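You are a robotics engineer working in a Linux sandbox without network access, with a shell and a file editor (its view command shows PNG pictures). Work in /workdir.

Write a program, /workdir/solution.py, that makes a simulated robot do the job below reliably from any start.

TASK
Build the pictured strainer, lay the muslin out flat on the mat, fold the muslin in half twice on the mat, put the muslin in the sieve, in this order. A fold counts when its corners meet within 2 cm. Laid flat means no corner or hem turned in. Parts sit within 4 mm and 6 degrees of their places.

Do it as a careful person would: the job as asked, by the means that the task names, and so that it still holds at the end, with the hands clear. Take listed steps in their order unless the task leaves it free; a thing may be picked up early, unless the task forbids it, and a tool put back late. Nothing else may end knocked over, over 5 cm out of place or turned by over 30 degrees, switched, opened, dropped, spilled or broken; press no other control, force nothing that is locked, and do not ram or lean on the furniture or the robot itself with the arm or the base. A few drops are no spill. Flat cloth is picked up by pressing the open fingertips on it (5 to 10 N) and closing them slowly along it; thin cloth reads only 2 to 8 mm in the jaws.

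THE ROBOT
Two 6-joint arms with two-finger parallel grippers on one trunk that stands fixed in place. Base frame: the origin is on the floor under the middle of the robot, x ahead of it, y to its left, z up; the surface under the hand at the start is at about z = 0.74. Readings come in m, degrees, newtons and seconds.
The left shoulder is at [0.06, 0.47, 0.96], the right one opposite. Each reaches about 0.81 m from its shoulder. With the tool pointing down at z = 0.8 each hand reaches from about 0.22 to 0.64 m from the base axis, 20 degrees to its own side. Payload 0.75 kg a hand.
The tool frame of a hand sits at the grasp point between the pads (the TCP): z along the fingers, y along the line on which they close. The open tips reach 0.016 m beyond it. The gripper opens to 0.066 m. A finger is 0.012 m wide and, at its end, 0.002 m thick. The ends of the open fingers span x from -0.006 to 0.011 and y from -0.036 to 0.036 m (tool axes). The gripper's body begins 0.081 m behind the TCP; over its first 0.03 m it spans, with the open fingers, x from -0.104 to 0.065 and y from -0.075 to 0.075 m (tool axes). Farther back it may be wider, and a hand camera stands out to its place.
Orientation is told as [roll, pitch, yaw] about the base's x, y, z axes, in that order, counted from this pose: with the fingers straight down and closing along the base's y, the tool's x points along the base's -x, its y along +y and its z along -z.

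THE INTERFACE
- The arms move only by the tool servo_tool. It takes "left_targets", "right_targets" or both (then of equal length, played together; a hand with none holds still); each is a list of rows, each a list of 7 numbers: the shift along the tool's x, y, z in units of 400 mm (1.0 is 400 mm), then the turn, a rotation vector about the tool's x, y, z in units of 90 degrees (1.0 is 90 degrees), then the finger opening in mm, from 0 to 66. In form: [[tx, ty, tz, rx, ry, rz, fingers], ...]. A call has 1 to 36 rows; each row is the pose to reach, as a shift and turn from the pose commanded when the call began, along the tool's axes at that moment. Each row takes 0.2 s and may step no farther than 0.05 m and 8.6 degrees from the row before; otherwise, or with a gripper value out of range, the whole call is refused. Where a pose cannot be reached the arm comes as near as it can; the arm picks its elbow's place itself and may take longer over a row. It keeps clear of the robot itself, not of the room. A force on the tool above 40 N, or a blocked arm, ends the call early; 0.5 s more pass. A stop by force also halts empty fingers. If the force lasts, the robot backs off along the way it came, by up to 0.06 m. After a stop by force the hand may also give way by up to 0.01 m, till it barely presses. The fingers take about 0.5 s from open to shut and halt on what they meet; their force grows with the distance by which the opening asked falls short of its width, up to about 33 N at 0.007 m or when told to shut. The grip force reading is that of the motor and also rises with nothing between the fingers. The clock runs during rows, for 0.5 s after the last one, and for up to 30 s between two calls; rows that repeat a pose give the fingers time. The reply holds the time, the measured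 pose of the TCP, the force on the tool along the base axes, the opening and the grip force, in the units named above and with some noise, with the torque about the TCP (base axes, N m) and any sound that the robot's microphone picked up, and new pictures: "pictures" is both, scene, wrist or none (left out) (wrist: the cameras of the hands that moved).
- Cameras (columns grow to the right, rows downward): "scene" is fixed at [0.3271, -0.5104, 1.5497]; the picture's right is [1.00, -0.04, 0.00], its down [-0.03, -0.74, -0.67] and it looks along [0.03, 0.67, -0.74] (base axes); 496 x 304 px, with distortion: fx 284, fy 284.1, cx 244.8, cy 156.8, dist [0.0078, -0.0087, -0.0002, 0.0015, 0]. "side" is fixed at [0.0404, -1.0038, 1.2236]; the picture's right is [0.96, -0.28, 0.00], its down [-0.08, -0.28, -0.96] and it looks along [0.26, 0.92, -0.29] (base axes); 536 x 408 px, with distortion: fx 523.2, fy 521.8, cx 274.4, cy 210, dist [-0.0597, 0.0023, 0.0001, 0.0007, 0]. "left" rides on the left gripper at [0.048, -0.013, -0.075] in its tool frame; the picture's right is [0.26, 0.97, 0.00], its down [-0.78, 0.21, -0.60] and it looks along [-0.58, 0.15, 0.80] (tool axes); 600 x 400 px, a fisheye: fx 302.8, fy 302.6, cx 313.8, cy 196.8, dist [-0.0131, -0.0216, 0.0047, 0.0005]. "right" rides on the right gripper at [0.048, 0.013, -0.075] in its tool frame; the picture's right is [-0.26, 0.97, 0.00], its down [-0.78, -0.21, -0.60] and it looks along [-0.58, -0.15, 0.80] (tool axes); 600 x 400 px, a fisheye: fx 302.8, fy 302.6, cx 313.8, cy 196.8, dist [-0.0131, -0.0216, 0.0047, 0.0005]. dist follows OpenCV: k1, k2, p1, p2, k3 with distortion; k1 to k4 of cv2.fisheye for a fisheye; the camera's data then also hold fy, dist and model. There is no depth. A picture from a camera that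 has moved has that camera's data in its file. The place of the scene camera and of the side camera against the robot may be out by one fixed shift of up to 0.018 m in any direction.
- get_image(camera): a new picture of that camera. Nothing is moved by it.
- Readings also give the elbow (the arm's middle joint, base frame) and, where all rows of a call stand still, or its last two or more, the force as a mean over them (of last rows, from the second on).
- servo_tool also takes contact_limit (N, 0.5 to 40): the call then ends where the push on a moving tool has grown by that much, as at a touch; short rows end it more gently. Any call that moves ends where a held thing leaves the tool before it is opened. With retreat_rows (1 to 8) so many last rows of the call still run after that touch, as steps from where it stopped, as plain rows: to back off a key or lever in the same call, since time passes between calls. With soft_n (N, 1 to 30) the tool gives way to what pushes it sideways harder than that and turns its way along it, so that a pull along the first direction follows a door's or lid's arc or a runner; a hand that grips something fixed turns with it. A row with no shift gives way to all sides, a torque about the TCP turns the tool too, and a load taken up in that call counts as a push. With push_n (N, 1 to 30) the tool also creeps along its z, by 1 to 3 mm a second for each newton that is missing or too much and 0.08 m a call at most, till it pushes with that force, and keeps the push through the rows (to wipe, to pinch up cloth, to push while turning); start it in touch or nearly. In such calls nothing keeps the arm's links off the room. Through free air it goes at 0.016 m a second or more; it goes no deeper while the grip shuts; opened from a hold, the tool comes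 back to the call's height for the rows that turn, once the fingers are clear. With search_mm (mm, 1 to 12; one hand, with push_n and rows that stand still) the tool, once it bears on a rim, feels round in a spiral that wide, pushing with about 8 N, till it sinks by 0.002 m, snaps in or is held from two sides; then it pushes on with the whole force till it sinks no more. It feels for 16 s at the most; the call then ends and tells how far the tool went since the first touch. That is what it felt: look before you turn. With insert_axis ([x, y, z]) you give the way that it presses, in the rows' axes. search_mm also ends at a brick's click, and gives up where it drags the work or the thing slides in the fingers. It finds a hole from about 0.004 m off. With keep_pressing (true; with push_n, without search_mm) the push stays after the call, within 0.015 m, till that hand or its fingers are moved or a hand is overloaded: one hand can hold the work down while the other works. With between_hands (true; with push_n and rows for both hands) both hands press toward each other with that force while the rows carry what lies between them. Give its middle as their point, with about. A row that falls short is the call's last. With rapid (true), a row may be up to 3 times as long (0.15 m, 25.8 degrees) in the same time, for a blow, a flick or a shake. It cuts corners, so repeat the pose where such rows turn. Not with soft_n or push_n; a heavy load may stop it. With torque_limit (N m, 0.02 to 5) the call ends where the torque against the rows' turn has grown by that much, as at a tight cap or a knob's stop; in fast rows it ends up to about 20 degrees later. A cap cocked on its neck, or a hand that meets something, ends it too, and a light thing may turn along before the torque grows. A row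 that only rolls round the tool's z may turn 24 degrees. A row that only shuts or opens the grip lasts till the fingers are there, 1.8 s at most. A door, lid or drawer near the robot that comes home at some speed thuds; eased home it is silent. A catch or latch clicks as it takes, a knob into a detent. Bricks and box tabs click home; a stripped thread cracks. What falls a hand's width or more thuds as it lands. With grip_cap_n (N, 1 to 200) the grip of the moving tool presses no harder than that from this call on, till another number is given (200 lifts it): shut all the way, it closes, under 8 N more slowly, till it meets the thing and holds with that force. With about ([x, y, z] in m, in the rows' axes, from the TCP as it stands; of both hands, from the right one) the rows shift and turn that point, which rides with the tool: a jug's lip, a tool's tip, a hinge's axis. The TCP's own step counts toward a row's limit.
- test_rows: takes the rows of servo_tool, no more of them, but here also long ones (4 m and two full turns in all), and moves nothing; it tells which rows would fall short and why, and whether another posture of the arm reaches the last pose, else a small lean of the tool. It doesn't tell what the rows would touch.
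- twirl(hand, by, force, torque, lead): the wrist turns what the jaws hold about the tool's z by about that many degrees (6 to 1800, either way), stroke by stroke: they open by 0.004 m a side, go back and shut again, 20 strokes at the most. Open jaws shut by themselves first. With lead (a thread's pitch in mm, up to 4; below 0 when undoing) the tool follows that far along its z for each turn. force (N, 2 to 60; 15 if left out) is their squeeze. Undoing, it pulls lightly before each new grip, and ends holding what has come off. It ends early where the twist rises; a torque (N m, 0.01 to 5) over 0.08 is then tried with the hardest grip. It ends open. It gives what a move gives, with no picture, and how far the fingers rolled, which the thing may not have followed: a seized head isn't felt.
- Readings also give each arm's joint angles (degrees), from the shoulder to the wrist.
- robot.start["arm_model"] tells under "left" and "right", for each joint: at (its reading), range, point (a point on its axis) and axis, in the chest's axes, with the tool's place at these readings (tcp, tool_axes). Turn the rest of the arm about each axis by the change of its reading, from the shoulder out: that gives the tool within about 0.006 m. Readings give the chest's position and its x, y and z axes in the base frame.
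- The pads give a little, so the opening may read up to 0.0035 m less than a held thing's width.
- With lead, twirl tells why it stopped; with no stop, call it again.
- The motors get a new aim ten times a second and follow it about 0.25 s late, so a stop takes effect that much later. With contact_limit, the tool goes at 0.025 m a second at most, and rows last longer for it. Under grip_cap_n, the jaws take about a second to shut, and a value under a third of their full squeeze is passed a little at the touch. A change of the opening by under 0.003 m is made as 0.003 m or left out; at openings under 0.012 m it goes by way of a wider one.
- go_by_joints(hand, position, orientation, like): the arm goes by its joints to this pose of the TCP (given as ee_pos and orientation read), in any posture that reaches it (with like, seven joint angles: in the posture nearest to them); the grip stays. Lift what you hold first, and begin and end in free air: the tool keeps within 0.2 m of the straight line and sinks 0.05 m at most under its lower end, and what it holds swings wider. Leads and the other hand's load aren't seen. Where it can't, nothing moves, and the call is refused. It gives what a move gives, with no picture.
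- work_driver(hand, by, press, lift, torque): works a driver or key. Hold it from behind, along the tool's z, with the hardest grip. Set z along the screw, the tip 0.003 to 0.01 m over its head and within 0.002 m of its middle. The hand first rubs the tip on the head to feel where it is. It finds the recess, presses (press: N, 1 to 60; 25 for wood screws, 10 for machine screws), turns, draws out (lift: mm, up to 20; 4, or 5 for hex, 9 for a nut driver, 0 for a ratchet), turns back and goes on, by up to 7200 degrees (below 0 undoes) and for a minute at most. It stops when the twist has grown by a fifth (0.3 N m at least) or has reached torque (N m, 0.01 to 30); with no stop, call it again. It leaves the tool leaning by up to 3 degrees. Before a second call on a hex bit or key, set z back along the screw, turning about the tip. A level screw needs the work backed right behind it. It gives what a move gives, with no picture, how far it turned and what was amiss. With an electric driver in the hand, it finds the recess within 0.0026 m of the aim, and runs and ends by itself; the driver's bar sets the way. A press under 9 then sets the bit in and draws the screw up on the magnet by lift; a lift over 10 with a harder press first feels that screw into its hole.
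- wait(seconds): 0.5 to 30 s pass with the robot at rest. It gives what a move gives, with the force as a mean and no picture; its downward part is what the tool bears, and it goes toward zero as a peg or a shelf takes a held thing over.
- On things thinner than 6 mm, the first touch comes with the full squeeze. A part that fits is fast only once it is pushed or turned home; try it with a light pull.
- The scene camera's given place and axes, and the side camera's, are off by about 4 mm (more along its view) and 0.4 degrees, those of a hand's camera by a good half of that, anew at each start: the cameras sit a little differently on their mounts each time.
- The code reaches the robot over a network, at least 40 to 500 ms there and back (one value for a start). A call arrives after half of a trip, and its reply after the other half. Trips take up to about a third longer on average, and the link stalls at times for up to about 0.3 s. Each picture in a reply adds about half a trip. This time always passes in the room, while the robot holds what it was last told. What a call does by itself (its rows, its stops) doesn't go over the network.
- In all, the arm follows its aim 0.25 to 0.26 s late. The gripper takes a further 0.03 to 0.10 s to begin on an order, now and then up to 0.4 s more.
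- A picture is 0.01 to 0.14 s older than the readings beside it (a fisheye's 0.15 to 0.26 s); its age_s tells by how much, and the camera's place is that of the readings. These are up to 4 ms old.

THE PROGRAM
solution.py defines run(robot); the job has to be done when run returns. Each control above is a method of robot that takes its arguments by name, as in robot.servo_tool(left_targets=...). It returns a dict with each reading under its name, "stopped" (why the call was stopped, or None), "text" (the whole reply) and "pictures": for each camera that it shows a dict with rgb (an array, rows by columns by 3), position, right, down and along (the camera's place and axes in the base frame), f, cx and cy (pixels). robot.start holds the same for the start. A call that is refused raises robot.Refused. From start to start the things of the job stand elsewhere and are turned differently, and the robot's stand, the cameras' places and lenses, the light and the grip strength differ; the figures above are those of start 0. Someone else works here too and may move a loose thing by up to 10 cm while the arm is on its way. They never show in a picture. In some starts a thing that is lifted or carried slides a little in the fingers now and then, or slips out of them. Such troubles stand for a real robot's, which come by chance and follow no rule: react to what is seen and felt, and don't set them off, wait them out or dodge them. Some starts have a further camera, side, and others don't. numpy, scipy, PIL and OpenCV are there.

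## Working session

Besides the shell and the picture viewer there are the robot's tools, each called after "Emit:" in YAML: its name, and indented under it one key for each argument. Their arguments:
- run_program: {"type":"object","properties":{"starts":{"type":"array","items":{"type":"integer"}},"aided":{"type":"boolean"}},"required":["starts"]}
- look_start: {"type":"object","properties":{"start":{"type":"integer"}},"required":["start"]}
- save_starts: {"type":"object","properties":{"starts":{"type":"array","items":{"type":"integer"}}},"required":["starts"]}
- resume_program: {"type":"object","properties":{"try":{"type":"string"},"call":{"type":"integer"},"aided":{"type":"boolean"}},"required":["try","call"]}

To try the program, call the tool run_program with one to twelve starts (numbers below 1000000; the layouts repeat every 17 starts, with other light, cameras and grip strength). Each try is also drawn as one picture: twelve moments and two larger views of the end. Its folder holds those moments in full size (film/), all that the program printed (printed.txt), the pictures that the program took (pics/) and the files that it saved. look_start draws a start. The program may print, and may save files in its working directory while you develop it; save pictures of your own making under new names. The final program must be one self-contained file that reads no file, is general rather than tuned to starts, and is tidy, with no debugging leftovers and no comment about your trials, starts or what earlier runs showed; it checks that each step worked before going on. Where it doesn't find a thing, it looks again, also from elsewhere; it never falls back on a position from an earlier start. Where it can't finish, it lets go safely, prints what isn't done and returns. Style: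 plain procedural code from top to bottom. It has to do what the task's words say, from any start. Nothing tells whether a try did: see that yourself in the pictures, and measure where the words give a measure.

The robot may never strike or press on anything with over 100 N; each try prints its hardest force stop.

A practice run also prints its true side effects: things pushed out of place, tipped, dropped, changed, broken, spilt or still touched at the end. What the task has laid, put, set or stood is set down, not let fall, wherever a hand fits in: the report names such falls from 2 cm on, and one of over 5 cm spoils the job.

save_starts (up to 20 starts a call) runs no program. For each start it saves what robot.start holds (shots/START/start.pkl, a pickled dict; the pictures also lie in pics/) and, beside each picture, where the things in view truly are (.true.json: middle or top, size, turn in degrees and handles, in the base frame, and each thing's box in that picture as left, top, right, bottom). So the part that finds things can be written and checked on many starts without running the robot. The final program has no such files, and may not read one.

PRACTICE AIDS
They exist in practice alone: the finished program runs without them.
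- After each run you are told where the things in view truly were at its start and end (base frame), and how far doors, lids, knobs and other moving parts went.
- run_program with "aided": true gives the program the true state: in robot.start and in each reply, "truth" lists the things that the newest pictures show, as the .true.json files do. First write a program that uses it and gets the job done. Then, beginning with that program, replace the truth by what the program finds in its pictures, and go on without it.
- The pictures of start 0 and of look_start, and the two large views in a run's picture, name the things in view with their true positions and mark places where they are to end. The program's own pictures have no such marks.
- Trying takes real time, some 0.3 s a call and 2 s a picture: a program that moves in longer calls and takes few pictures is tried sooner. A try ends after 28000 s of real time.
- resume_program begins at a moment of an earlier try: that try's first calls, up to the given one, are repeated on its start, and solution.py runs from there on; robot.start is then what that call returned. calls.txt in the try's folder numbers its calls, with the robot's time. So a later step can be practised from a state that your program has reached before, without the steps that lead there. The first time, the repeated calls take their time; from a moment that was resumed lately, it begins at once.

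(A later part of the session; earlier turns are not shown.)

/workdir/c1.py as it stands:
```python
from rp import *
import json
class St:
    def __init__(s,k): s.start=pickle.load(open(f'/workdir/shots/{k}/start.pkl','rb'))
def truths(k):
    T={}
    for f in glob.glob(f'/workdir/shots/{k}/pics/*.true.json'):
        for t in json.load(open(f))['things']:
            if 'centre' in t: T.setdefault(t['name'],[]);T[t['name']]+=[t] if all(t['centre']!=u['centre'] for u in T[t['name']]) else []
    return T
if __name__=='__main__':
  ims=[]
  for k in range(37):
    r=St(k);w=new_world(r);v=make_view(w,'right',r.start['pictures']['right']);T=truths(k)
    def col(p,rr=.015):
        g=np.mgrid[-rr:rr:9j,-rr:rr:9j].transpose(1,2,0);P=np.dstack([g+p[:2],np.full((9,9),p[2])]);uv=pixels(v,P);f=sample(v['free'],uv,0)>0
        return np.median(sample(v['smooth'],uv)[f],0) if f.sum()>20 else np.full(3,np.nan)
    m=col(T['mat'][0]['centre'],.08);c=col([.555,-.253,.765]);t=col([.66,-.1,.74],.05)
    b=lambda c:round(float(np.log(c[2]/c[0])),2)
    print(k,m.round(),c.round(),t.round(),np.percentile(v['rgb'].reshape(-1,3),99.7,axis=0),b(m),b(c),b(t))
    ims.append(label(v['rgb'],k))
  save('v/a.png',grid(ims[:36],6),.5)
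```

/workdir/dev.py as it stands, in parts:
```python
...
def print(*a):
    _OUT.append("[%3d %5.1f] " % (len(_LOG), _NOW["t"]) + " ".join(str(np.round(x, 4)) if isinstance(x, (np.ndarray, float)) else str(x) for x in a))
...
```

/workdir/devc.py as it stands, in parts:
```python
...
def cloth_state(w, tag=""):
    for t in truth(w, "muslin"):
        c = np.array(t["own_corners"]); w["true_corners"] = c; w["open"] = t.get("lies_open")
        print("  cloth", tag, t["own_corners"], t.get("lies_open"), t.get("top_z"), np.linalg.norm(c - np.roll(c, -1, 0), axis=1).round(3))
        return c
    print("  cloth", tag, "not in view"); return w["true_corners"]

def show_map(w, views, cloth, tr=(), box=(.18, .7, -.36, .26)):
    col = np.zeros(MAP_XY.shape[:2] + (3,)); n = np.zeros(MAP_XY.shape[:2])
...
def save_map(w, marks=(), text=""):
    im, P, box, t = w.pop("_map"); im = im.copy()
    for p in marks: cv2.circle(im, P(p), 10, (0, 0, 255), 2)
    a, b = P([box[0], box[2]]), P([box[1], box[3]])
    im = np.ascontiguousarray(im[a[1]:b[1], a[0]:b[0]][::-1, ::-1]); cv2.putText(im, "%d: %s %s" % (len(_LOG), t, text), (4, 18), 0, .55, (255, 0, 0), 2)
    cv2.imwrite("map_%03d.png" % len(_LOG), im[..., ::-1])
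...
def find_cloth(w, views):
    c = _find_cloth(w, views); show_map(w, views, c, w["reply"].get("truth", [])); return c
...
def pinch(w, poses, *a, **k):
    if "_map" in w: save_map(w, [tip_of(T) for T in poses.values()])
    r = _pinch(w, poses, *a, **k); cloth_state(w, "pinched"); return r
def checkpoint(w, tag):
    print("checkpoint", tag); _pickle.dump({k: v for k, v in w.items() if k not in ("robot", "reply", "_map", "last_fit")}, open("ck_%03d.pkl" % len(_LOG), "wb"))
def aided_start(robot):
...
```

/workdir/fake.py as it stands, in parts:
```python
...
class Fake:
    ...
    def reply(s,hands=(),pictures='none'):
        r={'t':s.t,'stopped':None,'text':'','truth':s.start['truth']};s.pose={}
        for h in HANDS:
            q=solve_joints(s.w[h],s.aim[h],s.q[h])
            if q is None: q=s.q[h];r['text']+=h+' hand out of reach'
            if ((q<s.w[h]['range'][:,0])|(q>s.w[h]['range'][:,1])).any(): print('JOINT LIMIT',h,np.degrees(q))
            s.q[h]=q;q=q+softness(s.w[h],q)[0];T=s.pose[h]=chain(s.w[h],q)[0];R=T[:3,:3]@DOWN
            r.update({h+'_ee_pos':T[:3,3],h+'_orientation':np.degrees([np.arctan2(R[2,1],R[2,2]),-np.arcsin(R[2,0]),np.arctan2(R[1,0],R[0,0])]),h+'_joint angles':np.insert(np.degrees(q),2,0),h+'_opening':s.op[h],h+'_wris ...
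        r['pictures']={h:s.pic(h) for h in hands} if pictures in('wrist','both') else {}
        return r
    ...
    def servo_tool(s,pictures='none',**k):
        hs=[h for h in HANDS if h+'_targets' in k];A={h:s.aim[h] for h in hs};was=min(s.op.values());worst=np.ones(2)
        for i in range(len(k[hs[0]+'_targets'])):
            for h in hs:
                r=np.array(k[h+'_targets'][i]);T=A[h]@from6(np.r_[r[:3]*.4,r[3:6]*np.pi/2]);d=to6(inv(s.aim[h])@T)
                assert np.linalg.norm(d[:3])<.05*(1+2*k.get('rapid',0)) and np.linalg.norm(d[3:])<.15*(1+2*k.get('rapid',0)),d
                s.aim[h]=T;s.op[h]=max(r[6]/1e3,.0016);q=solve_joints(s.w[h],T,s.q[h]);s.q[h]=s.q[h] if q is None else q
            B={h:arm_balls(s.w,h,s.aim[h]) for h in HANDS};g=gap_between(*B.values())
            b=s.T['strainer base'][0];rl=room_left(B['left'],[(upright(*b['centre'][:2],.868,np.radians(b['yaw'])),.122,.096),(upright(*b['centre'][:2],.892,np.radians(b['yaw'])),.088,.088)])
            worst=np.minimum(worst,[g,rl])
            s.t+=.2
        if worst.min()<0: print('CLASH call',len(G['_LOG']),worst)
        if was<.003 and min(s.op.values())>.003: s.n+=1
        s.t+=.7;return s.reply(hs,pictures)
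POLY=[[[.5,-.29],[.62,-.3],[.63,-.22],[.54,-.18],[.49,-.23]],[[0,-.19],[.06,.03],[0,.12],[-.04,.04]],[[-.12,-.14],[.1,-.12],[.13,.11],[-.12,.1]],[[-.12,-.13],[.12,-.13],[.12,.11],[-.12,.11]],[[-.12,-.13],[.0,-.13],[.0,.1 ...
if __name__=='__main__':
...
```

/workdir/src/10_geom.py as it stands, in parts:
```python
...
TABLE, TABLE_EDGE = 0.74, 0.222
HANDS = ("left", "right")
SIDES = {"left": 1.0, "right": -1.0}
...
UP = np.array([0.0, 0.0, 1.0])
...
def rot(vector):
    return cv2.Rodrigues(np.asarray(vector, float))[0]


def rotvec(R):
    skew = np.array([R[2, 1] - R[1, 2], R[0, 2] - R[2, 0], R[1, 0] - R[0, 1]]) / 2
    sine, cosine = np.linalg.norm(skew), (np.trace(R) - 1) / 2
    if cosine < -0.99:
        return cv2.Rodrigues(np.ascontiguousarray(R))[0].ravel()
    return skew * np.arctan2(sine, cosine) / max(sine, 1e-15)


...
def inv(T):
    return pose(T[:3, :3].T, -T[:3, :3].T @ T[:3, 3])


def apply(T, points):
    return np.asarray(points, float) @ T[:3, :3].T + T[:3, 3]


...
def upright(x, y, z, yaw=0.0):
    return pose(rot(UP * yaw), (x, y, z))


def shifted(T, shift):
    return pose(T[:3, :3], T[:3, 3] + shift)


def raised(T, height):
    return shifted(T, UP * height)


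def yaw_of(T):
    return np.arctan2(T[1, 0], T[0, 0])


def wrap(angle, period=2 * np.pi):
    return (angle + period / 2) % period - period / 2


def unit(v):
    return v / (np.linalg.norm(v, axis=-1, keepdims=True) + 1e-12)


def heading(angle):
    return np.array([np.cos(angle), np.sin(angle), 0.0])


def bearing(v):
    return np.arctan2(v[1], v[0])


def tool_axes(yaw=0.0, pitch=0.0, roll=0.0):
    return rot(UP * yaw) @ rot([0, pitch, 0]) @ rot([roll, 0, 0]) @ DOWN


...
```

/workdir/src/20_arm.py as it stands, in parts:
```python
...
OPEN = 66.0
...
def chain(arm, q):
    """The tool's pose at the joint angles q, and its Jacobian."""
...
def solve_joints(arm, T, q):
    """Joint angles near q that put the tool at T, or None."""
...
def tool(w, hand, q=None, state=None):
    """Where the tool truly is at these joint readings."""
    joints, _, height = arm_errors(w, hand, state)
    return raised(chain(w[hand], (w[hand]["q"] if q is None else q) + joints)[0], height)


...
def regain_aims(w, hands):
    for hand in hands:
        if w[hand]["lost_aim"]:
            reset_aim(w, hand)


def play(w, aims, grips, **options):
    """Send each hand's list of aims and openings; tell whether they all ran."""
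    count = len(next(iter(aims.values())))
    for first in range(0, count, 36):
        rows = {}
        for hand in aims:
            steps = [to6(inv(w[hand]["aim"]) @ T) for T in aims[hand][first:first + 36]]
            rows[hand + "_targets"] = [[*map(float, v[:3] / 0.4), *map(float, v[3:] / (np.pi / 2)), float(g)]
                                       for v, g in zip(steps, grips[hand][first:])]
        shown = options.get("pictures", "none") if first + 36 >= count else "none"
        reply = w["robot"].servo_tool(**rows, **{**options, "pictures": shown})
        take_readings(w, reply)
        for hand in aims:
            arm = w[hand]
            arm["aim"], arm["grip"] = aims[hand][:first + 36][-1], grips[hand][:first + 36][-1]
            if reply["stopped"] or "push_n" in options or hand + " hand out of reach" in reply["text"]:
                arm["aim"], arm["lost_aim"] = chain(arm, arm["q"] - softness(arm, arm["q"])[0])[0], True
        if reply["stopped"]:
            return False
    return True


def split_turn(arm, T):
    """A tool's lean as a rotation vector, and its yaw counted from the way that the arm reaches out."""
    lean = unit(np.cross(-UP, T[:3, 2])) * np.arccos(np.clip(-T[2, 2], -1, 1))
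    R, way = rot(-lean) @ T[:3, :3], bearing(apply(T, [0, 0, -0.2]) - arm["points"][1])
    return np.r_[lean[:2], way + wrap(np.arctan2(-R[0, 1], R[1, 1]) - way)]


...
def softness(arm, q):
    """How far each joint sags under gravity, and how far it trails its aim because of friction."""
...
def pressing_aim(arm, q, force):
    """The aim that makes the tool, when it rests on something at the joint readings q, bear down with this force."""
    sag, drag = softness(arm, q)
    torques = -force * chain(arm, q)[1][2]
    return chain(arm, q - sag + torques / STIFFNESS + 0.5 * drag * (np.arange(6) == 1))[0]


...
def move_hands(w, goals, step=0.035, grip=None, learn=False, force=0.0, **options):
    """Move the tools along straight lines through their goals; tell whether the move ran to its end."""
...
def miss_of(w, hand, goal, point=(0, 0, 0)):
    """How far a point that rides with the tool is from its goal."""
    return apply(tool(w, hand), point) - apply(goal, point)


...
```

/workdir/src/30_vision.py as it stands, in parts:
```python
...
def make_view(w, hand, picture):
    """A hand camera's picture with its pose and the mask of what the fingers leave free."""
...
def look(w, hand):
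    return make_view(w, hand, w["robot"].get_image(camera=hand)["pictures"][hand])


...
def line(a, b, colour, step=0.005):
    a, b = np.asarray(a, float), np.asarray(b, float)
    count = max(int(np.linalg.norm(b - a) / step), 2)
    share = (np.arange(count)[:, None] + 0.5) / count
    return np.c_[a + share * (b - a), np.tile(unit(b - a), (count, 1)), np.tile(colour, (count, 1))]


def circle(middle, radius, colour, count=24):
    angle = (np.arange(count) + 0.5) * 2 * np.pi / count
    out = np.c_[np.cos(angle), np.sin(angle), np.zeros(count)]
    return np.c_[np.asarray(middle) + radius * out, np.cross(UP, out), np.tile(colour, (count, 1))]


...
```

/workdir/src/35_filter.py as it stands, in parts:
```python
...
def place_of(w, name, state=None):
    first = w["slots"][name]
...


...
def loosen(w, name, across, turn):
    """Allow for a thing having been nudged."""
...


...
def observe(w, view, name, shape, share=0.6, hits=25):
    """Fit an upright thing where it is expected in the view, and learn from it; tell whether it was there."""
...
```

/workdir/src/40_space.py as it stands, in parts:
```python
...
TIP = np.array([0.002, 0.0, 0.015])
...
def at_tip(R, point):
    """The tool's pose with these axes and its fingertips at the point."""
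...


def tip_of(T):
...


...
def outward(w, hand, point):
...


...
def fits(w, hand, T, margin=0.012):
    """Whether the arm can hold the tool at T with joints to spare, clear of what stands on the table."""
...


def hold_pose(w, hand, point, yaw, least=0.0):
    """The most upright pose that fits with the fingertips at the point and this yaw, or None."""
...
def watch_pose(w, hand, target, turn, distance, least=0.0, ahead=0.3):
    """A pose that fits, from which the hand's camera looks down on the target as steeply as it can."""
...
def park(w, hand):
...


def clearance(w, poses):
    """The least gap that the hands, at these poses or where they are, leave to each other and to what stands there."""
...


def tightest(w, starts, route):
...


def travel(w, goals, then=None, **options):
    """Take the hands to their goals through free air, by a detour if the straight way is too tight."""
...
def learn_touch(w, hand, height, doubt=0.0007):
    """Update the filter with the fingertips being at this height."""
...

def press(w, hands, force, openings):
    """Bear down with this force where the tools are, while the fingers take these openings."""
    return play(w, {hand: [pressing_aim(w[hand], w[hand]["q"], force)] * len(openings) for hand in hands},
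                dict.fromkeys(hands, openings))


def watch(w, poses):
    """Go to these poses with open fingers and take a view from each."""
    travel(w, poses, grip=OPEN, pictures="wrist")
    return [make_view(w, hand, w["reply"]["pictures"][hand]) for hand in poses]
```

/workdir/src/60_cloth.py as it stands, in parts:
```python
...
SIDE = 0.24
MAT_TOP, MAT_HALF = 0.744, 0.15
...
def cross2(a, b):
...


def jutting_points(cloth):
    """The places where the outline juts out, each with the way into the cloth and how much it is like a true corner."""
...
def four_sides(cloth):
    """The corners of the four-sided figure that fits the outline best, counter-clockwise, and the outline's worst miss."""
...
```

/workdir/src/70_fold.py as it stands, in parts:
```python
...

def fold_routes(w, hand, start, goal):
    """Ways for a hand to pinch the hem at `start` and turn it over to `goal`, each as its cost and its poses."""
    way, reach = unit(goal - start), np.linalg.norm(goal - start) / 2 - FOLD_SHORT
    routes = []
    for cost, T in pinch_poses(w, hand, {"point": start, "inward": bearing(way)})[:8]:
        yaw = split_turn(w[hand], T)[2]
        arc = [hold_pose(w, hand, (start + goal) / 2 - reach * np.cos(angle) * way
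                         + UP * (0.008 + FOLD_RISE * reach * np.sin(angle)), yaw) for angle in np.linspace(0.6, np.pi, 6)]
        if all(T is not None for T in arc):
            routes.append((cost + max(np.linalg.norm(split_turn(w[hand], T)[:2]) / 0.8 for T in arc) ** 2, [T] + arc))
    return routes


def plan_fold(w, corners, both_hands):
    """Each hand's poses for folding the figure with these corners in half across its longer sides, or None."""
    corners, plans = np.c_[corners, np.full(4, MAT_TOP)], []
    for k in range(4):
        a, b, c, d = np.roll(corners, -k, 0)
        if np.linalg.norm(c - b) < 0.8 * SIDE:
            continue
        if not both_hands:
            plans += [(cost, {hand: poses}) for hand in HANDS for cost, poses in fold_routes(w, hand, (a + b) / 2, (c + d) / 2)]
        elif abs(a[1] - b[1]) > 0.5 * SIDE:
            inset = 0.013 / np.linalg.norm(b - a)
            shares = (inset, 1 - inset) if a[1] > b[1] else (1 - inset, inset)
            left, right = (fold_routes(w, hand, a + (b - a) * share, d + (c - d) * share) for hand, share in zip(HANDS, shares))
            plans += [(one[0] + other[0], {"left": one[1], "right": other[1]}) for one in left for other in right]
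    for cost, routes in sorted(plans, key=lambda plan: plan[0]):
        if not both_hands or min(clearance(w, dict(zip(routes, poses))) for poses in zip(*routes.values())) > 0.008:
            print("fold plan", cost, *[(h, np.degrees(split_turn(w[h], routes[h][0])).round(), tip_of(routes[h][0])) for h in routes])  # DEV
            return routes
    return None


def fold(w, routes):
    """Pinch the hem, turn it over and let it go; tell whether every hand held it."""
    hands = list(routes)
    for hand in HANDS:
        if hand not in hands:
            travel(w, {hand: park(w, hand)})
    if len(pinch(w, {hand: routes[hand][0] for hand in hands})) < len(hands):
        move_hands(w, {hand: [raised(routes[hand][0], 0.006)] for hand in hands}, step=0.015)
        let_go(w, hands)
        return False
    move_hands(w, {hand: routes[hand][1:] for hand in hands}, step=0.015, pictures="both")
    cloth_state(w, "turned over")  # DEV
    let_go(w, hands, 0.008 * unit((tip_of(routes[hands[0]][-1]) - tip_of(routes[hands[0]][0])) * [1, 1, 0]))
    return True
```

View /workdir/v/a.png

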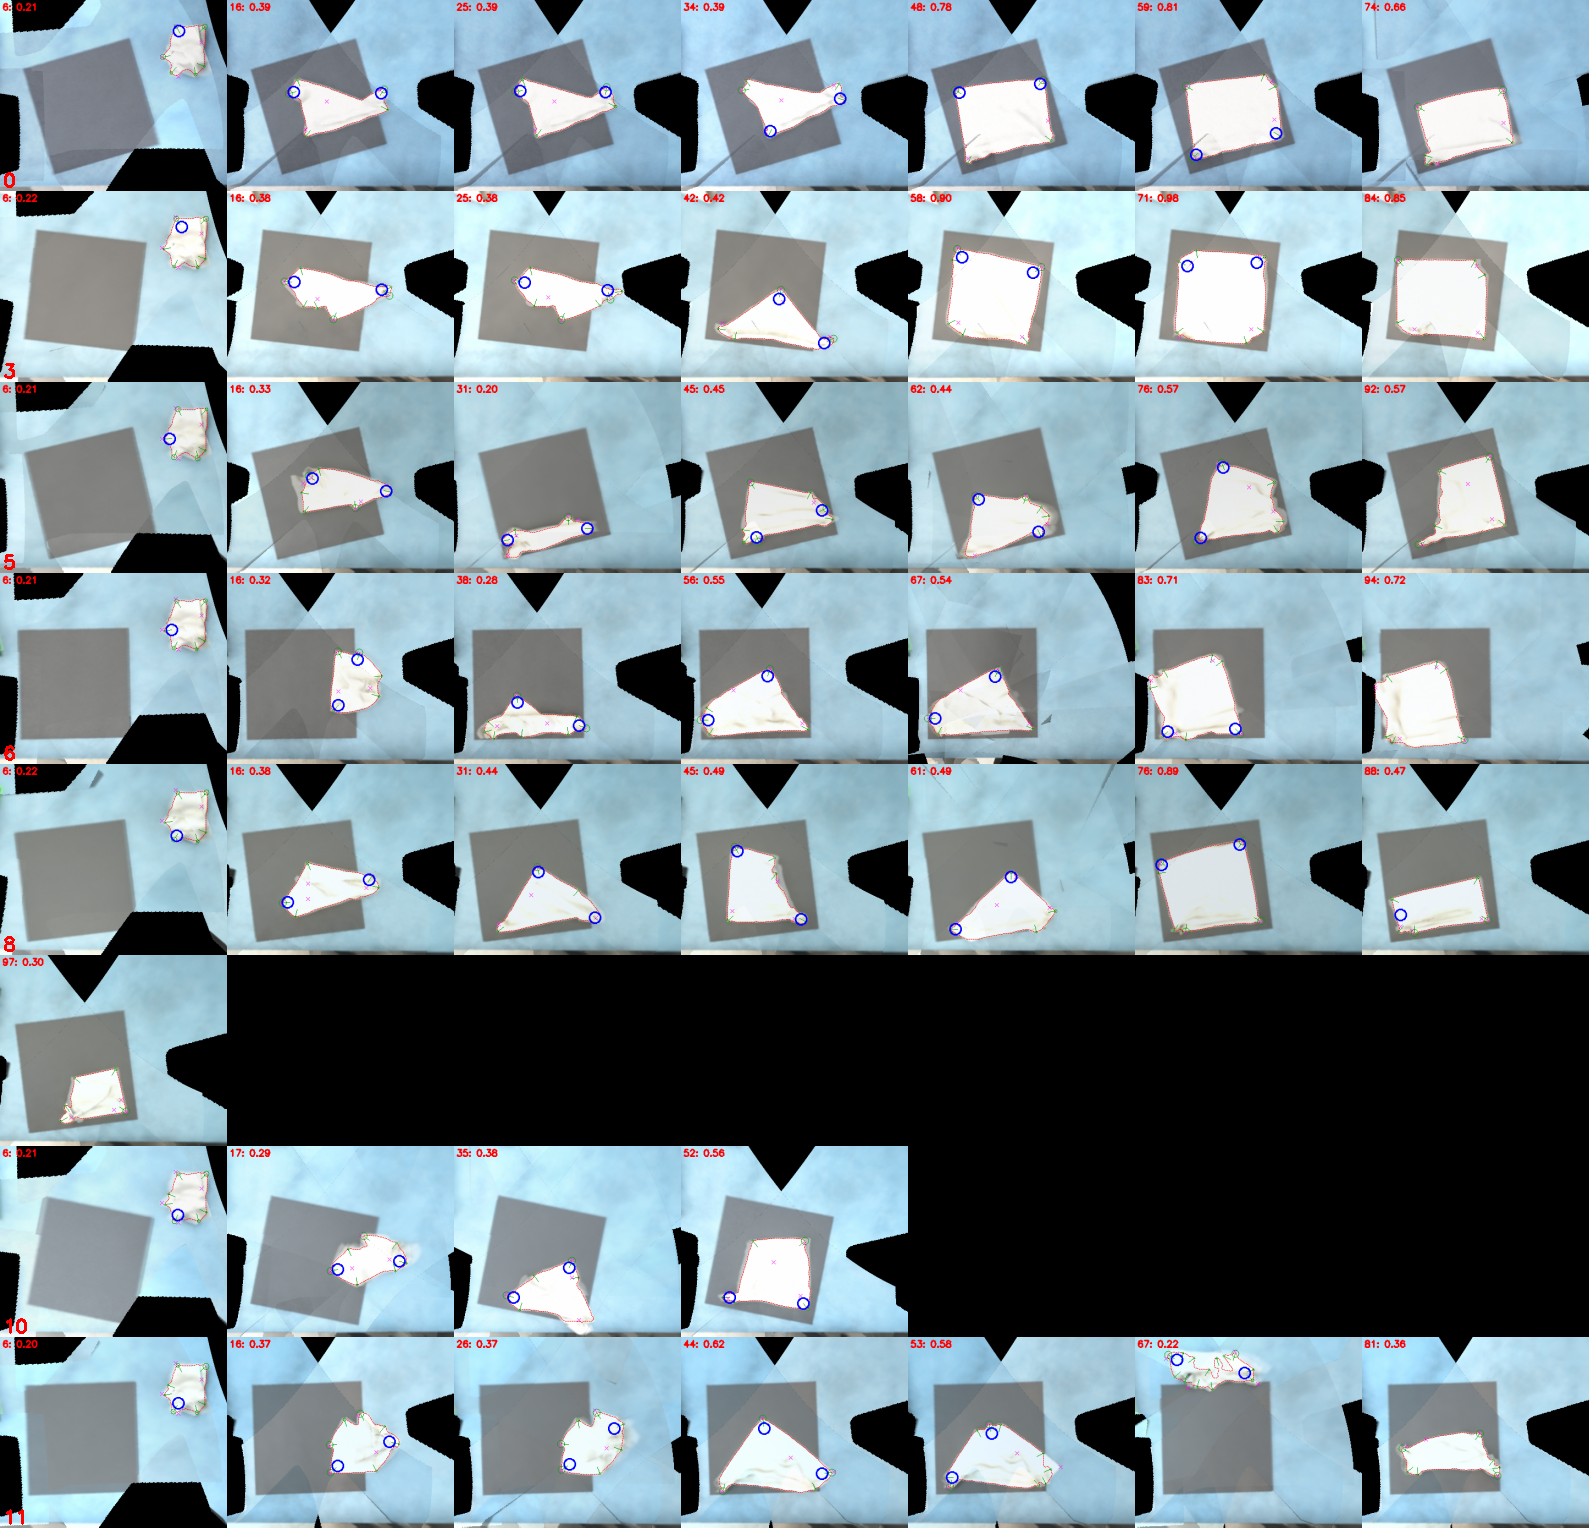

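```bash
cd /workdir && python3 - <<'E'
s=open('src/20_arm.py').read()
s=s.replace('''            if reply["stopped"] or "push_n" in options or hand + " hand out of reach" in reply["text"]:
                arm["aim"], arm["lost_aim"] = chain(arm, arm["q"] - softness(arm, arm["q"])[0])[0], True
''','''            if reply["stopped"] or "push_n" in options or hand + " hand out of reach" in reply["text"]:
                arm["aim"], arm["lost_aim"] = arm["read"], True
            if reply["stopped"]:
                arm["grip"] = grips[hand][0]
''')
open('src/20_arm.py','w').write(s)
s=open('src/40_space.py').read()
a=s.index("def press(");b=s.index("def watch(w")
s=s[:a]+'''def press(w, force, openings):
    """Bear down with this force where the tools are, while each hand's fingers take its openings."""
    return play(w, {hand: [pressing_aim(w[hand], w[hand]["q"], force)] * len(own) for hand, own in openings.items()}, openings)


'''+s[b:]
s=s.replace('''    travel(w, poses, grip=OPEN, pictures="wrist")
    return [make_view(w, hand, w["reply"]["pictures"][hand]) for hand in poses]''','''    if not travel(w, poses, grip=OPEN, pictures="wrist"):
        rise(w, poses, 0.06)
        travel(w, poses, grip=OPEN, pictures="wrist")
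    pictures = w["reply"]["pictures"]
    return [make_view(w, hand, pictures[hand]) if hand in pictures else look(w, hand) for hand in poses]


def rise(w, hands, height, **options):
    return move_hands(w, {hand: [raised(tool(w, hand), height)] for hand in hands}, **options)


def feel_height(w, spots, height):
    """Touch a bare surface of known height with the shut fingertips, to learn where these are."""
    travel(w, {hand: raised(T, 0.07) for hand, T in spots.items()}, {hand: [raised(T, 0.012)] for hand, T in spots.items()},
           grip=0.0, learn=True)
    for _ in range(8):
        before = {hand: tip_of(tool(w, hand))[2] for hand in spots}
        press(w, 6.0, dict.fromkeys(spots, [0.0] * 3))
        if all(before[hand] - tip_of(tool(w, hand))[2] < 0.0005 for hand in spots):
            break
    for hand in spots:
        learn_touch(w, hand, height)
    rise(w, spots, 0.07)''')
open('src/40_space.py','w').write(s)
E
cat > src/65_handle.py <<'E'


# ---------------------------------------------------------------- handling the muslin

PINCH_OPENING, PINCH_INSET, PINCH_PUSH, PINCH_SHUT = 36.0, 0.014, 7.0, 1.2
HEM_INSET = 0.008


def on_mat_by(w, point):
    """How far a point lies inside the mat's edge."""
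    return MAT_HALF - np.abs(apply(inv(place_of(w, "mat")), point)[:2]).max()


def depth_in(cloth, point):
    """How far a point lies inside the muslin's outline."""
    return cv2.pointPolygonTest(1000 * cloth["outline"].astype(np.float32), (1000 * point[0], 1000 * point[1]), True) / 1000


def pinch_spot(w, cloth, point, way):
    """Where to set the fingertips' middle to pinch the muslin's edge near a point, closing along `way`; or None."""
    half, across = PINCH_OPENING / 2000, np.cross(UP, way)
    for aside in sorted(np.arange(-0.024, 0.025, 0.002), key=abs):
        track = [point + aside * across + far * way for far in np.arange(-0.01, 0.02, 0.002)]
        edge = next((spot for spot in track if depth_in(cloth, spot) > 0.001), None)
        if edge is None or depth_in(cloth, edge + (PINCH_INSET + half) * way) < HEM_INSET:
            continue
        for deeper in np.arange(0.0, 0.03, 0.003):
            middle = edge + (PINCH_INSET + deeper) * way
            outer, inner = on_mat_by(w, middle - half * way), on_mat_by(w, middle + half * way)
            if min(outer, inner) > 0.001 or max(outer, inner) < -0.006:
                return np.r_[middle[:2], (MAT_TOP if outer > 0 else TABLE) + 0.001]
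        return np.r_[(edge + PINCH_INSET * way)[:2], MAT_TOP + 0.001]
    return None


def level_poses(w, hand, spot, yaw, rolls=(0.0,)):
    """The most upright pose that fits with the fingertips on the spot at this yaw, with its cost; or None."""
    leans = [(pitch, roll) for pitch in np.radians(np.arange(-50, 51, 5)) for roll in rolls]
    for pitch, roll in sorted(leans, key=np.linalg.norm):
        T = raised(at_tip(tool_axes(yaw, pitch, roll), spot), 0.006 * abs(np.sin(pitch)))
        if fits(w, hand, T, 0.008) and fits(w, hand, raised(T, 0.04), 0.008):
            return (pitch / 0.6) ** 2 + (roll / 0.6) ** 2 + 0.1 * wrap(yaw - outward(w, hand, spot)) ** 2, T
    return None


def pinch_poses(w, hand, cloth, point, way, skews=(0.0, 0.3, -0.3, 0.6, -0.6)):
    """Poses for pinching the muslin's edge at a point, closing about along `way`, best first, each with its cost."""
    found = []
    for skew in skews:
        spot = pinch_spot(w, cloth, point, rot(UP * skew) @ way)
        for flip in (-np.pi / 2, np.pi / 2) if spot is not None else ():
            option = level_poses(w, hand, spot, bearing(way) + skew + flip)
            if option is not None:
                found.append((option[0] + (skew / 0.45) ** 2, option[1]))
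    return sorted(found, key=lambda option: option[0])


def holds_cloth(w, hand):
    return w[hand]["opening"] > 0.0011


def pinch(w, poses, ways):
    """Press the open fingertips on the muslin, close them along it and lift a little; tell whether all hands hold it."""
    travel(w, {hand: raised(T, 0.1) for hand, T in poses.items()}, {hand: [raised(T, 0.012)] for hand, T in poses.items()},
           grip=PINCH_OPENING, learn=True)
    empty = dict(poses)
    for attempt in range(2):
        move_hands(w, {hand: [T] for hand, T in empty.items()}, step=0.006)
        press(w, PINCH_PUSH + 2 * attempt, {hand: [w[hand]["grip"]] * 2 for hand in empty})
        for h, T in empty.items(): print('pressed', h, miss_of(w, h, T, TIP) * 1e3, w[h]['force'], np.degrees(split_turn(w[h], T)).round(), np.degrees(rotvec(T[:3, :3].T @ tool(w, h)[:3, :3])).round(1))  # DEV
        for _ in range(3):
            wide = {hand: 1000 * w[hand]["opening"] for hand in empty}
            if press(w, PINCH_PUSH + 2 * attempt, {hand: [*(np.linspace(wide[hand], 13, 6)[1:] if wide[hand] > 16 else [PINCH_SHUT] * 5),
                                                          PINCH_SHUT, PINCH_SHUT] for hand in empty}):
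                break
        for h in empty: print('shut', h, w[h]['opening'], w['reply'][h + '_grasp_force'], w[h]['force'])  # DEV
        for _ in range(3):
            if move_hands(w, {hand: [raised(T, 0.025)] for hand, T in empty.items()}, step=0.012, grip=PINCH_SHUT):
                break
        print('lifted', [w[h]['opening'] for h in empty], [w['reply'][h + '_grasp_force'] for h in empty])  # DEV
        empty = {hand: shifted(T, 0.008 * ways[hand]) for hand, T in poses.items() if not holds_cloth(w, hand)}
        if not empty:
            regain_aims(w, poses)
            return True
        if attempt == 0:
            regain_aims(w, empty)
            move_hands(w, {hand: [raised(T, 0.015)] for hand, T in empty.items()}, grip=PINCH_OPENING + 14)
    move_hands(w, {hand: [raised(T, 0.006)] for hand, T in poses.items()}, step=0.012)
    let_go(w, {hand: -ways[hand] for hand in poses})
    return False


def let_go(w, aways):
    """Open the fingers, and draw each hand off the muslin the way given for it."""
    set_grips(w, aways, 14.0)
    rows = {hand: [shifted(tool(w, hand), 0.012 * away + UP * 0.002), shifted(tool(w, hand), 0.02 * away + UP * 0.08)]
            for hand, away in aways.items()}
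    for _ in range(3):
        if move_hands(w, rows, grip=20.0, step=0.02):
            break
        rows = {hand: own[-1:] for hand, own in rows.items()}


def set_grips(w, hands, opening):
    return play(w, {hand: [w[hand]["aim"]] * 3 for hand in hands}, dict.fromkeys(hands, [opening] * 3))


def look_at_cloth(w, target):
    """Find the muslin near the target, with both cameras if both hands reach there."""
    views = []
    loosen(w, "mat", 0.004, 0.025)
    for turn, distance in ((1.75, 0.42), (0.2, 0.38), (-1.0, 0.38)):
        poses = {hand: watch_pose(w, hand, target, -SIDES[hand] * turn, distance, 0.42 if turn > 1 else 0.0) for hand in HANDS}
        if turn < 1 or target[1] < -0.15 or poses["left"] is None:
            poses["left"] = park(w, "left")
        if poses["right"] is None:
            poses["right"] = park(w, "right")
        new = watch(w, poses)
        for view in new:
            observe(w, view, "mat", mat_shape)
        views += new
        cloth = find_cloth(w, views)
        if cloth is not None and len(cloth["cut"]) < 8:
            break
        if cloth is not None:
            target = cloth["middle"]
    return cloth


def draw_out(w, cloth):
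    """Lift the muslin by one point of its outline, and lay it out lengthwise over the mat."""
    mat, options = place_of(w, "mat")[:3, 3], []
    for hand in HANDS:
        along = np.array([0.0, SIDES[hand], 0.0])
        first = mat + [0.0, -0.025, 0.0]
        points = [first - 0.13 * along + UP * 0.35, first - 0.13 * along + UP * 0.27,
                  first + 0.09 * along + UP * 0.05, first + 0.13 * along + UP * 0.008]
        for jut in jutting_points(cloth):
            for cost, T in pinch_poses(w, hand, cloth, jut["point"], heading(jut["inward"]))[:2]:
                score = jut["turn"] + 2 * jut["likeness"] - 0.3 * cost - staleness(w, jut) + w["chance"].uniform(0, 0.2)
                options.append((score, hand, T, jut, [tip_of(T) + UP * 0.25] + points, along))
    for _, hand, T, jut, points, along in sorted(options, key=lambda option: -option[0]):
        route = [hold_pose(w, hand, point, split_turn(w[hand], T)[2]) for point in points]
        if all(step is not None for step in route):
            other = HANDS[1 - HANDS.index(hand)]
            travel(w, {other: park(w, other)})
            w["held_at"] = [jut["point"]]
            if pinch(w, {hand: T}, {hand: heading(jut["inward"])}):
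                carry(w, {hand: route}, 0.03)
                w["held_at"] = []
                let_go(w, {hand: along})
            return


def carry(w, routes, step):
    """Take the muslin along the routes; if it slips, lower what is still held. Tell whether it all arrived."""
    arrived = move_hands(w, routes, step=step)
    if not arrived and any(holds_cloth(w, hand) for hand in routes):
        regain_aims(w, routes)
        move_hands(w, {hand: route[-1:] for hand, route in routes.items()}, step=step)
    return arrived and all(holds_cloth(w, hand) for hand in routes)


def staleness(w, jut):
    """1 for a point where a hand lately let go or failed, else 0."""
    return float(any(np.linalg.norm((jut["point"] - point)[:2]) < 0.045 for point in w["held_at"]))


def lay_frame(w):
    mat = place_of(w, "mat")
    return upright(*mat[:3, 3], wrap(yaw_of(mat), np.pi / 2))


def lay_route(w, plan, width):
    """Both hands' poses from holding the muslin up, `width` apart, to having trailed it down on the mat; or None."""
    frame, end = lay_frame(w), SIDE / 2 - HEM_INSET if plan["hem"] else 0.07
    left = min(width / 2 - 0.012, 0.11)
    route = {}
    for hand in HANDS:
        points = [apply(frame, [plan["way"] * ahead, left - (hand == "right") * width, height]) for ahead, height in
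                  ((end - 0.27, 0.27), (end - 0.235, 0.19), (end - 0.065, 0.045), (end, 0.002))]
        yaw = plan["yaws"][hand]
        inward = SIDES[hand] * np.sign(np.cos(yaw - yaw_of(frame)))
        last = level_poses(w, hand, points[-1], yaw, inward * np.radians([0, 10, 20, 30]))
        route[hand] = [hold_pose(w, hand, point, yaw) for point in points[:-1]] + [last and last[1]]
        if any(T is None for T in route[hand]):
            return None
    return route


def plan_spread(w, cloth, juts, hem):
    """How both hands pinch these two points and lay the muslin down with the same side up, or None."""
    span = unit(juts["left"]["point"] - juts["right"]["point"])
    square = yaw_of(lay_frame(w))
    swing = wrap(square + np.pi / 2 - bearing(span))
    way = np.sign(cross2(span, cloth["middle"] - juts["right"]["point"]))
    options = {hand: pinch_poses(w, hand, cloth, juts[hand]["point"], -SIDES[hand] * span) for hand in HANDS}
    routes = {}
    for left, right in sorted(((a, b) for a in options["left"] for b in options["right"]), key=lambda p: p[0][0] + p[1][0]):
        poses = {"left": left[1], "right": right[1]}
        turned = {hand: split_turn(w[hand], T)[2] + swing for hand, T in poses.items()}
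        plan = {"pinch": poses, "hem": hem, "way": way, "span": span, "cost": left[0] + right[0] + 0.5 * swing ** 2,
                "yaws": {hand: yaw + wrap(square - yaw, np.pi) for hand, yaw in turned.items()},
                "width": np.linalg.norm(tip_of(left[1]) - tip_of(right[1])) - 0.025}
        if clearance(w, poses) < 0.006:
            continue
        key = tuple(np.round(list(plan["yaws"].values()), 1))
        if key not in routes:
            routes[key] = lay_route(w, plan, max(plan["width"], 0.18))
        if routes[key] and all(abs(split_turn(w[hand], routes[key][hand][0])[2] - plan["yaws"][hand]) < 1 for hand in HANDS):
            plan["width"] = max(plan["width"], 0.18)
            plan["route"] = {hand: [raised(poses[hand], 0.17)] + routes[key][hand] for hand in HANDS}
            if tightest(w, poses, plan["route"]) > 0.003:
                return plan
    return None


def choose_spread(w, cloth):
    """The plan for the two points of the outline that are most like the ends of one hem, or None."""
    juts, outline, pairs = jutting_points(cloth), cloth["outline"], []
    for first in juts:
        for second in juts:
            span = second["point"] - first["point"]
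            length, count = np.linalg.norm(span), (second["index"] - first["index"]) % len(outline)
            if length < 0.185 or count > len(outline) / 2:
                continue
            bulge = np.abs(cross2(unit(span), np.roll(outline, -first["index"], 0)[:count] - first["point"][:2])).max()
            hem = bulge < 0.018 and 0.2 < length < 0.262
            stale = staleness(w, first), staleness(w, second)
            score = (first["likeness"] + second["likeness"] + 0.3 * (first["turn"] + second["turn"]) + 4 * length
                     + hem * (1 + 2 * max(first["likeness"], second["likeness"])) - 0.3 * sum(stale) - 3 * min(stale)
                     + w["chance"].uniform(0, 0.2))
            pairs += [(score, dict(zip(HANDS, pair)), hem) for pair in ((first, second), (second, first))
                      if pair[0]["point"][1] - pair[1]["point"][1] > -0.06]
    best = None
    for score, pair, hem in sorted(pairs, key=lambda pair: -pair[0]):
        if best is not None and score < best["score"]:
            break
        plan = plan_spread(w, cloth, pair, hem)
        if plan is not None and (best is None or score - 0.3 * plan["cost"] > best["score"]):
            best = dict(plan, score=score - 0.3 * plan["cost"], pair=pair)
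    return best


def hands_apart(w):
    return np.linalg.norm(tip_of(tool(w, "left")) - tip_of(tool(w, "right")))


def draw_taut(w, poses, step):
    """Move the hands apart from these poses until they begin to lag."""
    along = tip_of(poses["left"]) - tip_of(poses["right"])
    for extra in np.arange(step, 0.2, step):
        move_hands(w, {hand: [shifted(poses[hand], SIDES[hand] * unit(along) * extra / 2)] for hand in HANDS}, step=0.008)
        lag = np.linalg.norm(along) + extra - hands_apart(w)
        print("stretch", round(hands_apart(w), 4), round(lag * 1e3, 1), w["left"]["opening"], w["right"]["opening"])  # DEV
        if lag > 0.0045 or hands_apart(w) > 1.3 * SIDE or not all(holds_cloth(w, hand) for hand in HANDS):
            break


def spread_out(w, plan):
    """Lift the muslin with both hands, draw it taut, and trail it down on the mat."""
    w["held_at"] = [jut["point"] for jut in plan["pair"].values()]
    if not pinch(w, plan["pinch"], {hand: -SIDES[hand] * plan["span"] for hand in HANDS}):
        return
    route = plan["route"]
    held = carry(w, {hand: route[hand][:2] for hand in HANDS}, 0.03)
    cloth_state(w, "hanging")  # DEV
    if held:
        draw_taut(w, {hand: route[hand][1] for hand in HANDS}, 0.009 if plan["hem"] else 0.014)
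        route = lay_route(w, plan, hands_apart(w) - (0.002 if plan["hem"] else 0.008)) or route
    held = carry(w, {hand: route[hand][-4:] for hand in HANDS}, 0.02) and held
    cloth_state(w, "down")  # DEV
    w["held_at"] = [tip_of(tool(w, hand)) for hand in HANDS]
    aways = {hand: SIDES[hand] * lay_frame(w)[:3, 1] for hand in HANDS}
    if held and plan["hem"] and IRON:
        wipe_off(w, {hand: route[hand][-1] for hand in HANDS}, aways)
    else:
        let_go(w, aways)


IRON = 3.0


def wipe_off(w, poses, aways):
    """Let go of both corners by stroking outward over them with the inner fingers."""
    set_grips(w, poses, 14.0)
    for hand in HANDS:
        poses[hand] = raised(poses[hand], 0.007 * abs(poses[hand][2, 1]))
    lengths = {hand: max(far for far in (0.01, 0.02, 0.03, 0.04, 0.05)
                         if far < 0.015 or fits(w, hand, shifted(poses[hand], far * aways[hand]), 0.003)) for hand in HANDS}
    move_hands(w, {hand: [shifted(T, lengths[hand] * aways[hand])] for hand, T in poses.items()}, step=0.006, force=IRON, grip=20.0)
    print("wiped", lengths, w["left"]["force"], w["right"]["force"])  # DEV
    rise(w, poses, 0.08)
E
python3 - <<'E'
s=open('/workdir/src/70_fold.py').read()
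s=s.replace("def fold_routes(w, hand, start, goal):","def fold_routes(w, hand, cloth, start, goal):")
s=s.replace('''pinch_poses(w, hand, {"point": start, "inward": bearing(way)})[:8]''','''pinch_poses(w, hand, cloth, start, way, (0.0, 0.3, -0.3))''')
s=s.replace("def plan_fold(w, corners, both_hands):","def plan_fold(w, cloth, corners, both_hands):").replace("fold_routes(w, hand, (a","fold_routes(w, hand, cloth, (a").replace("fold_routes(w, hand, a +","fold_routes(w, hand, cloth, a +")
a=s.index("def fold(w")
s=s[:a]+'''def fold(w, routes):
    """Pinch the hem, turn it over and let it go; tell whether every hand held it."""
    for hand in HANDS:
        if hand not in routes:
            travel(w, {hand: park(w, hand)})
    ways = {hand: unit((tip_of(route[-1]) - tip_of(route[0])) * [1, 1, 0]) for hand, route in routes.items()}
    if not pinch(w, {hand: route[0] for hand, route in routes.items()}, ways):
        return False
    held = carry(w, {hand: route[1:] for hand, route in routes.items()}, 0.015)
    cloth_state(w, "turned over")  # DEV
    let_go(w, ways)
    return held
'''
open('/workdir/src/70_fold.py','w').write(s)
s=open('/workdir/devc.py').read()
s=s.replace('''    return w

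def resumed''','''    feel_height(w, {h: hold_pose(w, h, apply(lay_frame(w), [-.03, SIDES[h] * .1, 0]), yaw_of(lay_frame(w))) for h in HANDS}, MAT_TOP)
    w["held_at"] = []
    return w

def resumed''')
s=s.replace('''cv2.circle(im, P(p), 10, (0, 0, 255), 2)''','''cv2.line(im, P(p[0]), P(p[1]), (0, 0, 255), 5)''').replace("[tip_of(T) for T in poses.values()]","[[apply(T, TIP + [0, s * PINCH_OPENING / 2000, 0]) for s in (-1, 1)] for T in poses.values()]")
open('/workdir/devc.py','w').write(s)
E
cat > t5.py <<'E'

def run(robot):
    global PINCH_OPENING, PINCH_INSET, IRON
    w = aided_start(robot); m = place_of(w, "mat")[:3, 3]; v = w["var"]
    PINCH_OPENING, PINCH_INSET = [(34., .013), (46., .019), (40., .027)][v % 3]
    IRON = [3., 0.][v // 6 % 2]
    target = np.array([.52, -.22, MAT_TOP])
    for k in range(7):
        checkpoint(w, k)
        cloth = look_at_cloth(w, target); cloth_state(w, "seen %.2f" % cloth["share"])
        corners, miss = four_sides(cloth); print("quad", miss, np.linalg.norm(corners - np.roll(corners, 1, 0), axis=1))
        if miss < .016 and cloth["share"] > .95 or k == 6: break
        plan = choose_spread(w, cloth) if cloth["middle"][1] > -.15 else None
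        if plan: print("plan", plan["score"], plan["hem"], plan["way"], plan["width"], np.degrees(list(plan["yaws"].values()))); spread_out(w, plan)
        else: draw_out(w, cloth)
        target = m + [0, -.02, 0] if cloth_state(w).mean(0)[1] > -.15 else cloth["middle"]
    if k < 6:
        for both in (True, False):
            checkpoint(w, "fold")
            fold(w, plan_fold(w, cloth, corners, both))
            cloth = look_at_cloth(w, target); cloth_state(w, "seen %.2f" % cloth["share"])
            corners, miss = four_sides(cloth); print("quad", miss, np.linalg.norm(corners - np.roll(corners, 1, 0), axis=1))
    save_map(w)
E
python3 - <<'E'
s=open('/workdir/fake.py').read()
s=s.replace("[[0,-.19],[.06,.03],[0,.12],[-.04,.04]],[[-.12,-.14],[.1,-.12],[.13,.11],[-.12,.1]]","[[0,-.17],[.06,.03],[0,.11],[-.04,.04]],[[-.07,-.2],[.1,-.04],[-.07,.12]],[[-.12,-.13],[.1,-.12],[.12,.1],[-.08,.1]]")
s=s.replace("s.op[h]=max(r[6]/1e3,.0016);","s.op[h]=max(r[6]/1e3,.0016 if r[6] else .0031);")
s=s.replace("q=q+softness(s.w[h],q)[0];T=","q=q+softness(s.w[h],q)[0];z=tip_of(chain(s.w[h],q)[0])[2];q=q if z>.744 else solve_joints(s.w[h],raised(chain(s.w[h],q)[0],.744-z),q);T=").replace("h+'_wrist_force':[0,0,0]","h+'_wrist_force':[0,0,0],h+'_grasp_force':0")
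open('/workdir/fake.py','w').write(s)
E
./mk t5.py; for k in 0 2 7 12; do python3 fake.py $k; grep -E "plan|wiped|Error|Trace|TIGHT" /tmp/fk/log.txt | cut -c1-150; done
```

```text
start 0
wall 8 cpu 8 [111 300.9] quad 0.0016 [0.1187 0.117  0.118  0.117 ]
[ 20  59.8] plan 2.6199 False -1.0 0.2008 [15.9572 15.9572]
[ 38 107.4] plan 5.0269 True 1.0 0.18 [-164.1013   15.8987]
[ 62 160.8] wiped {'left': 0.03, 'right': 0.05} [0 0 0] [0 0 0]
[ 64 168.2] plan 6.0588 True -1.0 0.18 [15.8889 15.8889]
[ 88 223.6] wiped {'left': 0.05, 'right': 0.05} [0 0 0] [0 0 0]
[ 90 232.0] fold plan 0.5979 ('left', array([ 0., -0., 90.]), array([0.5143, 0.104 , 0.745 ])) ('right', array([ 0., -0., 90.]), array([ 0.5135, -0.10
[101 267.7] fold plan 0.2714 ('right', array([ 0., -0., -0.]), array([ 0.3502, -0.105 ,  0.745 ]))
start 2
CLASH call 44 [-0.0023  0.1062]
CLASH call 45 [-0.0021  0.1295]
wall 7 cpu 8 [113 308.3] quad 0.0019 [0.1183 0.1169 0.119  0.1173]
[ 20  62.6] plan 2.4873 False -1.0 0.18 [-18.8594 -18.8594]
[ 40 114.8] plan 5.6519 True 1.0 0.18 [-18.9005 161.0995]
[ 64 168.4] wiped {'left': 0.05, 'right': 0.05} [0 0 0] [0 0 0]
[ 66 175.8] plan 5.7237 True -1.0 0.18 [-18.9118 -18.9118]
[ 90 231.0] wiped {'left': 0.01, 'right': 0.05} [0 0 0] [0 0 0]
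[ 92 239.6] fold plan 0.6527 ('left', array([  0.,  -0., -90.]), array([0.5006, 0.1415, 0.745 ])) ('right', array([  5.,  -0., -90.]), array([ 0.5005,
[103 275.3] fold plan 0.1236 ('left', array([ 0., -0.,  0.]), array([0.3502, 0.1255, 0.745 ]))
start 7
wall 5 cpu 5 [ 16  40.0] quad 0.0126 [0.1061 0.1324 0.0868 0.1162]
start 12
wall 5 cpu 5 [ 16  39.0] quad 0.0121 [0.1073 0.1317 0.0862 0.1171]
```

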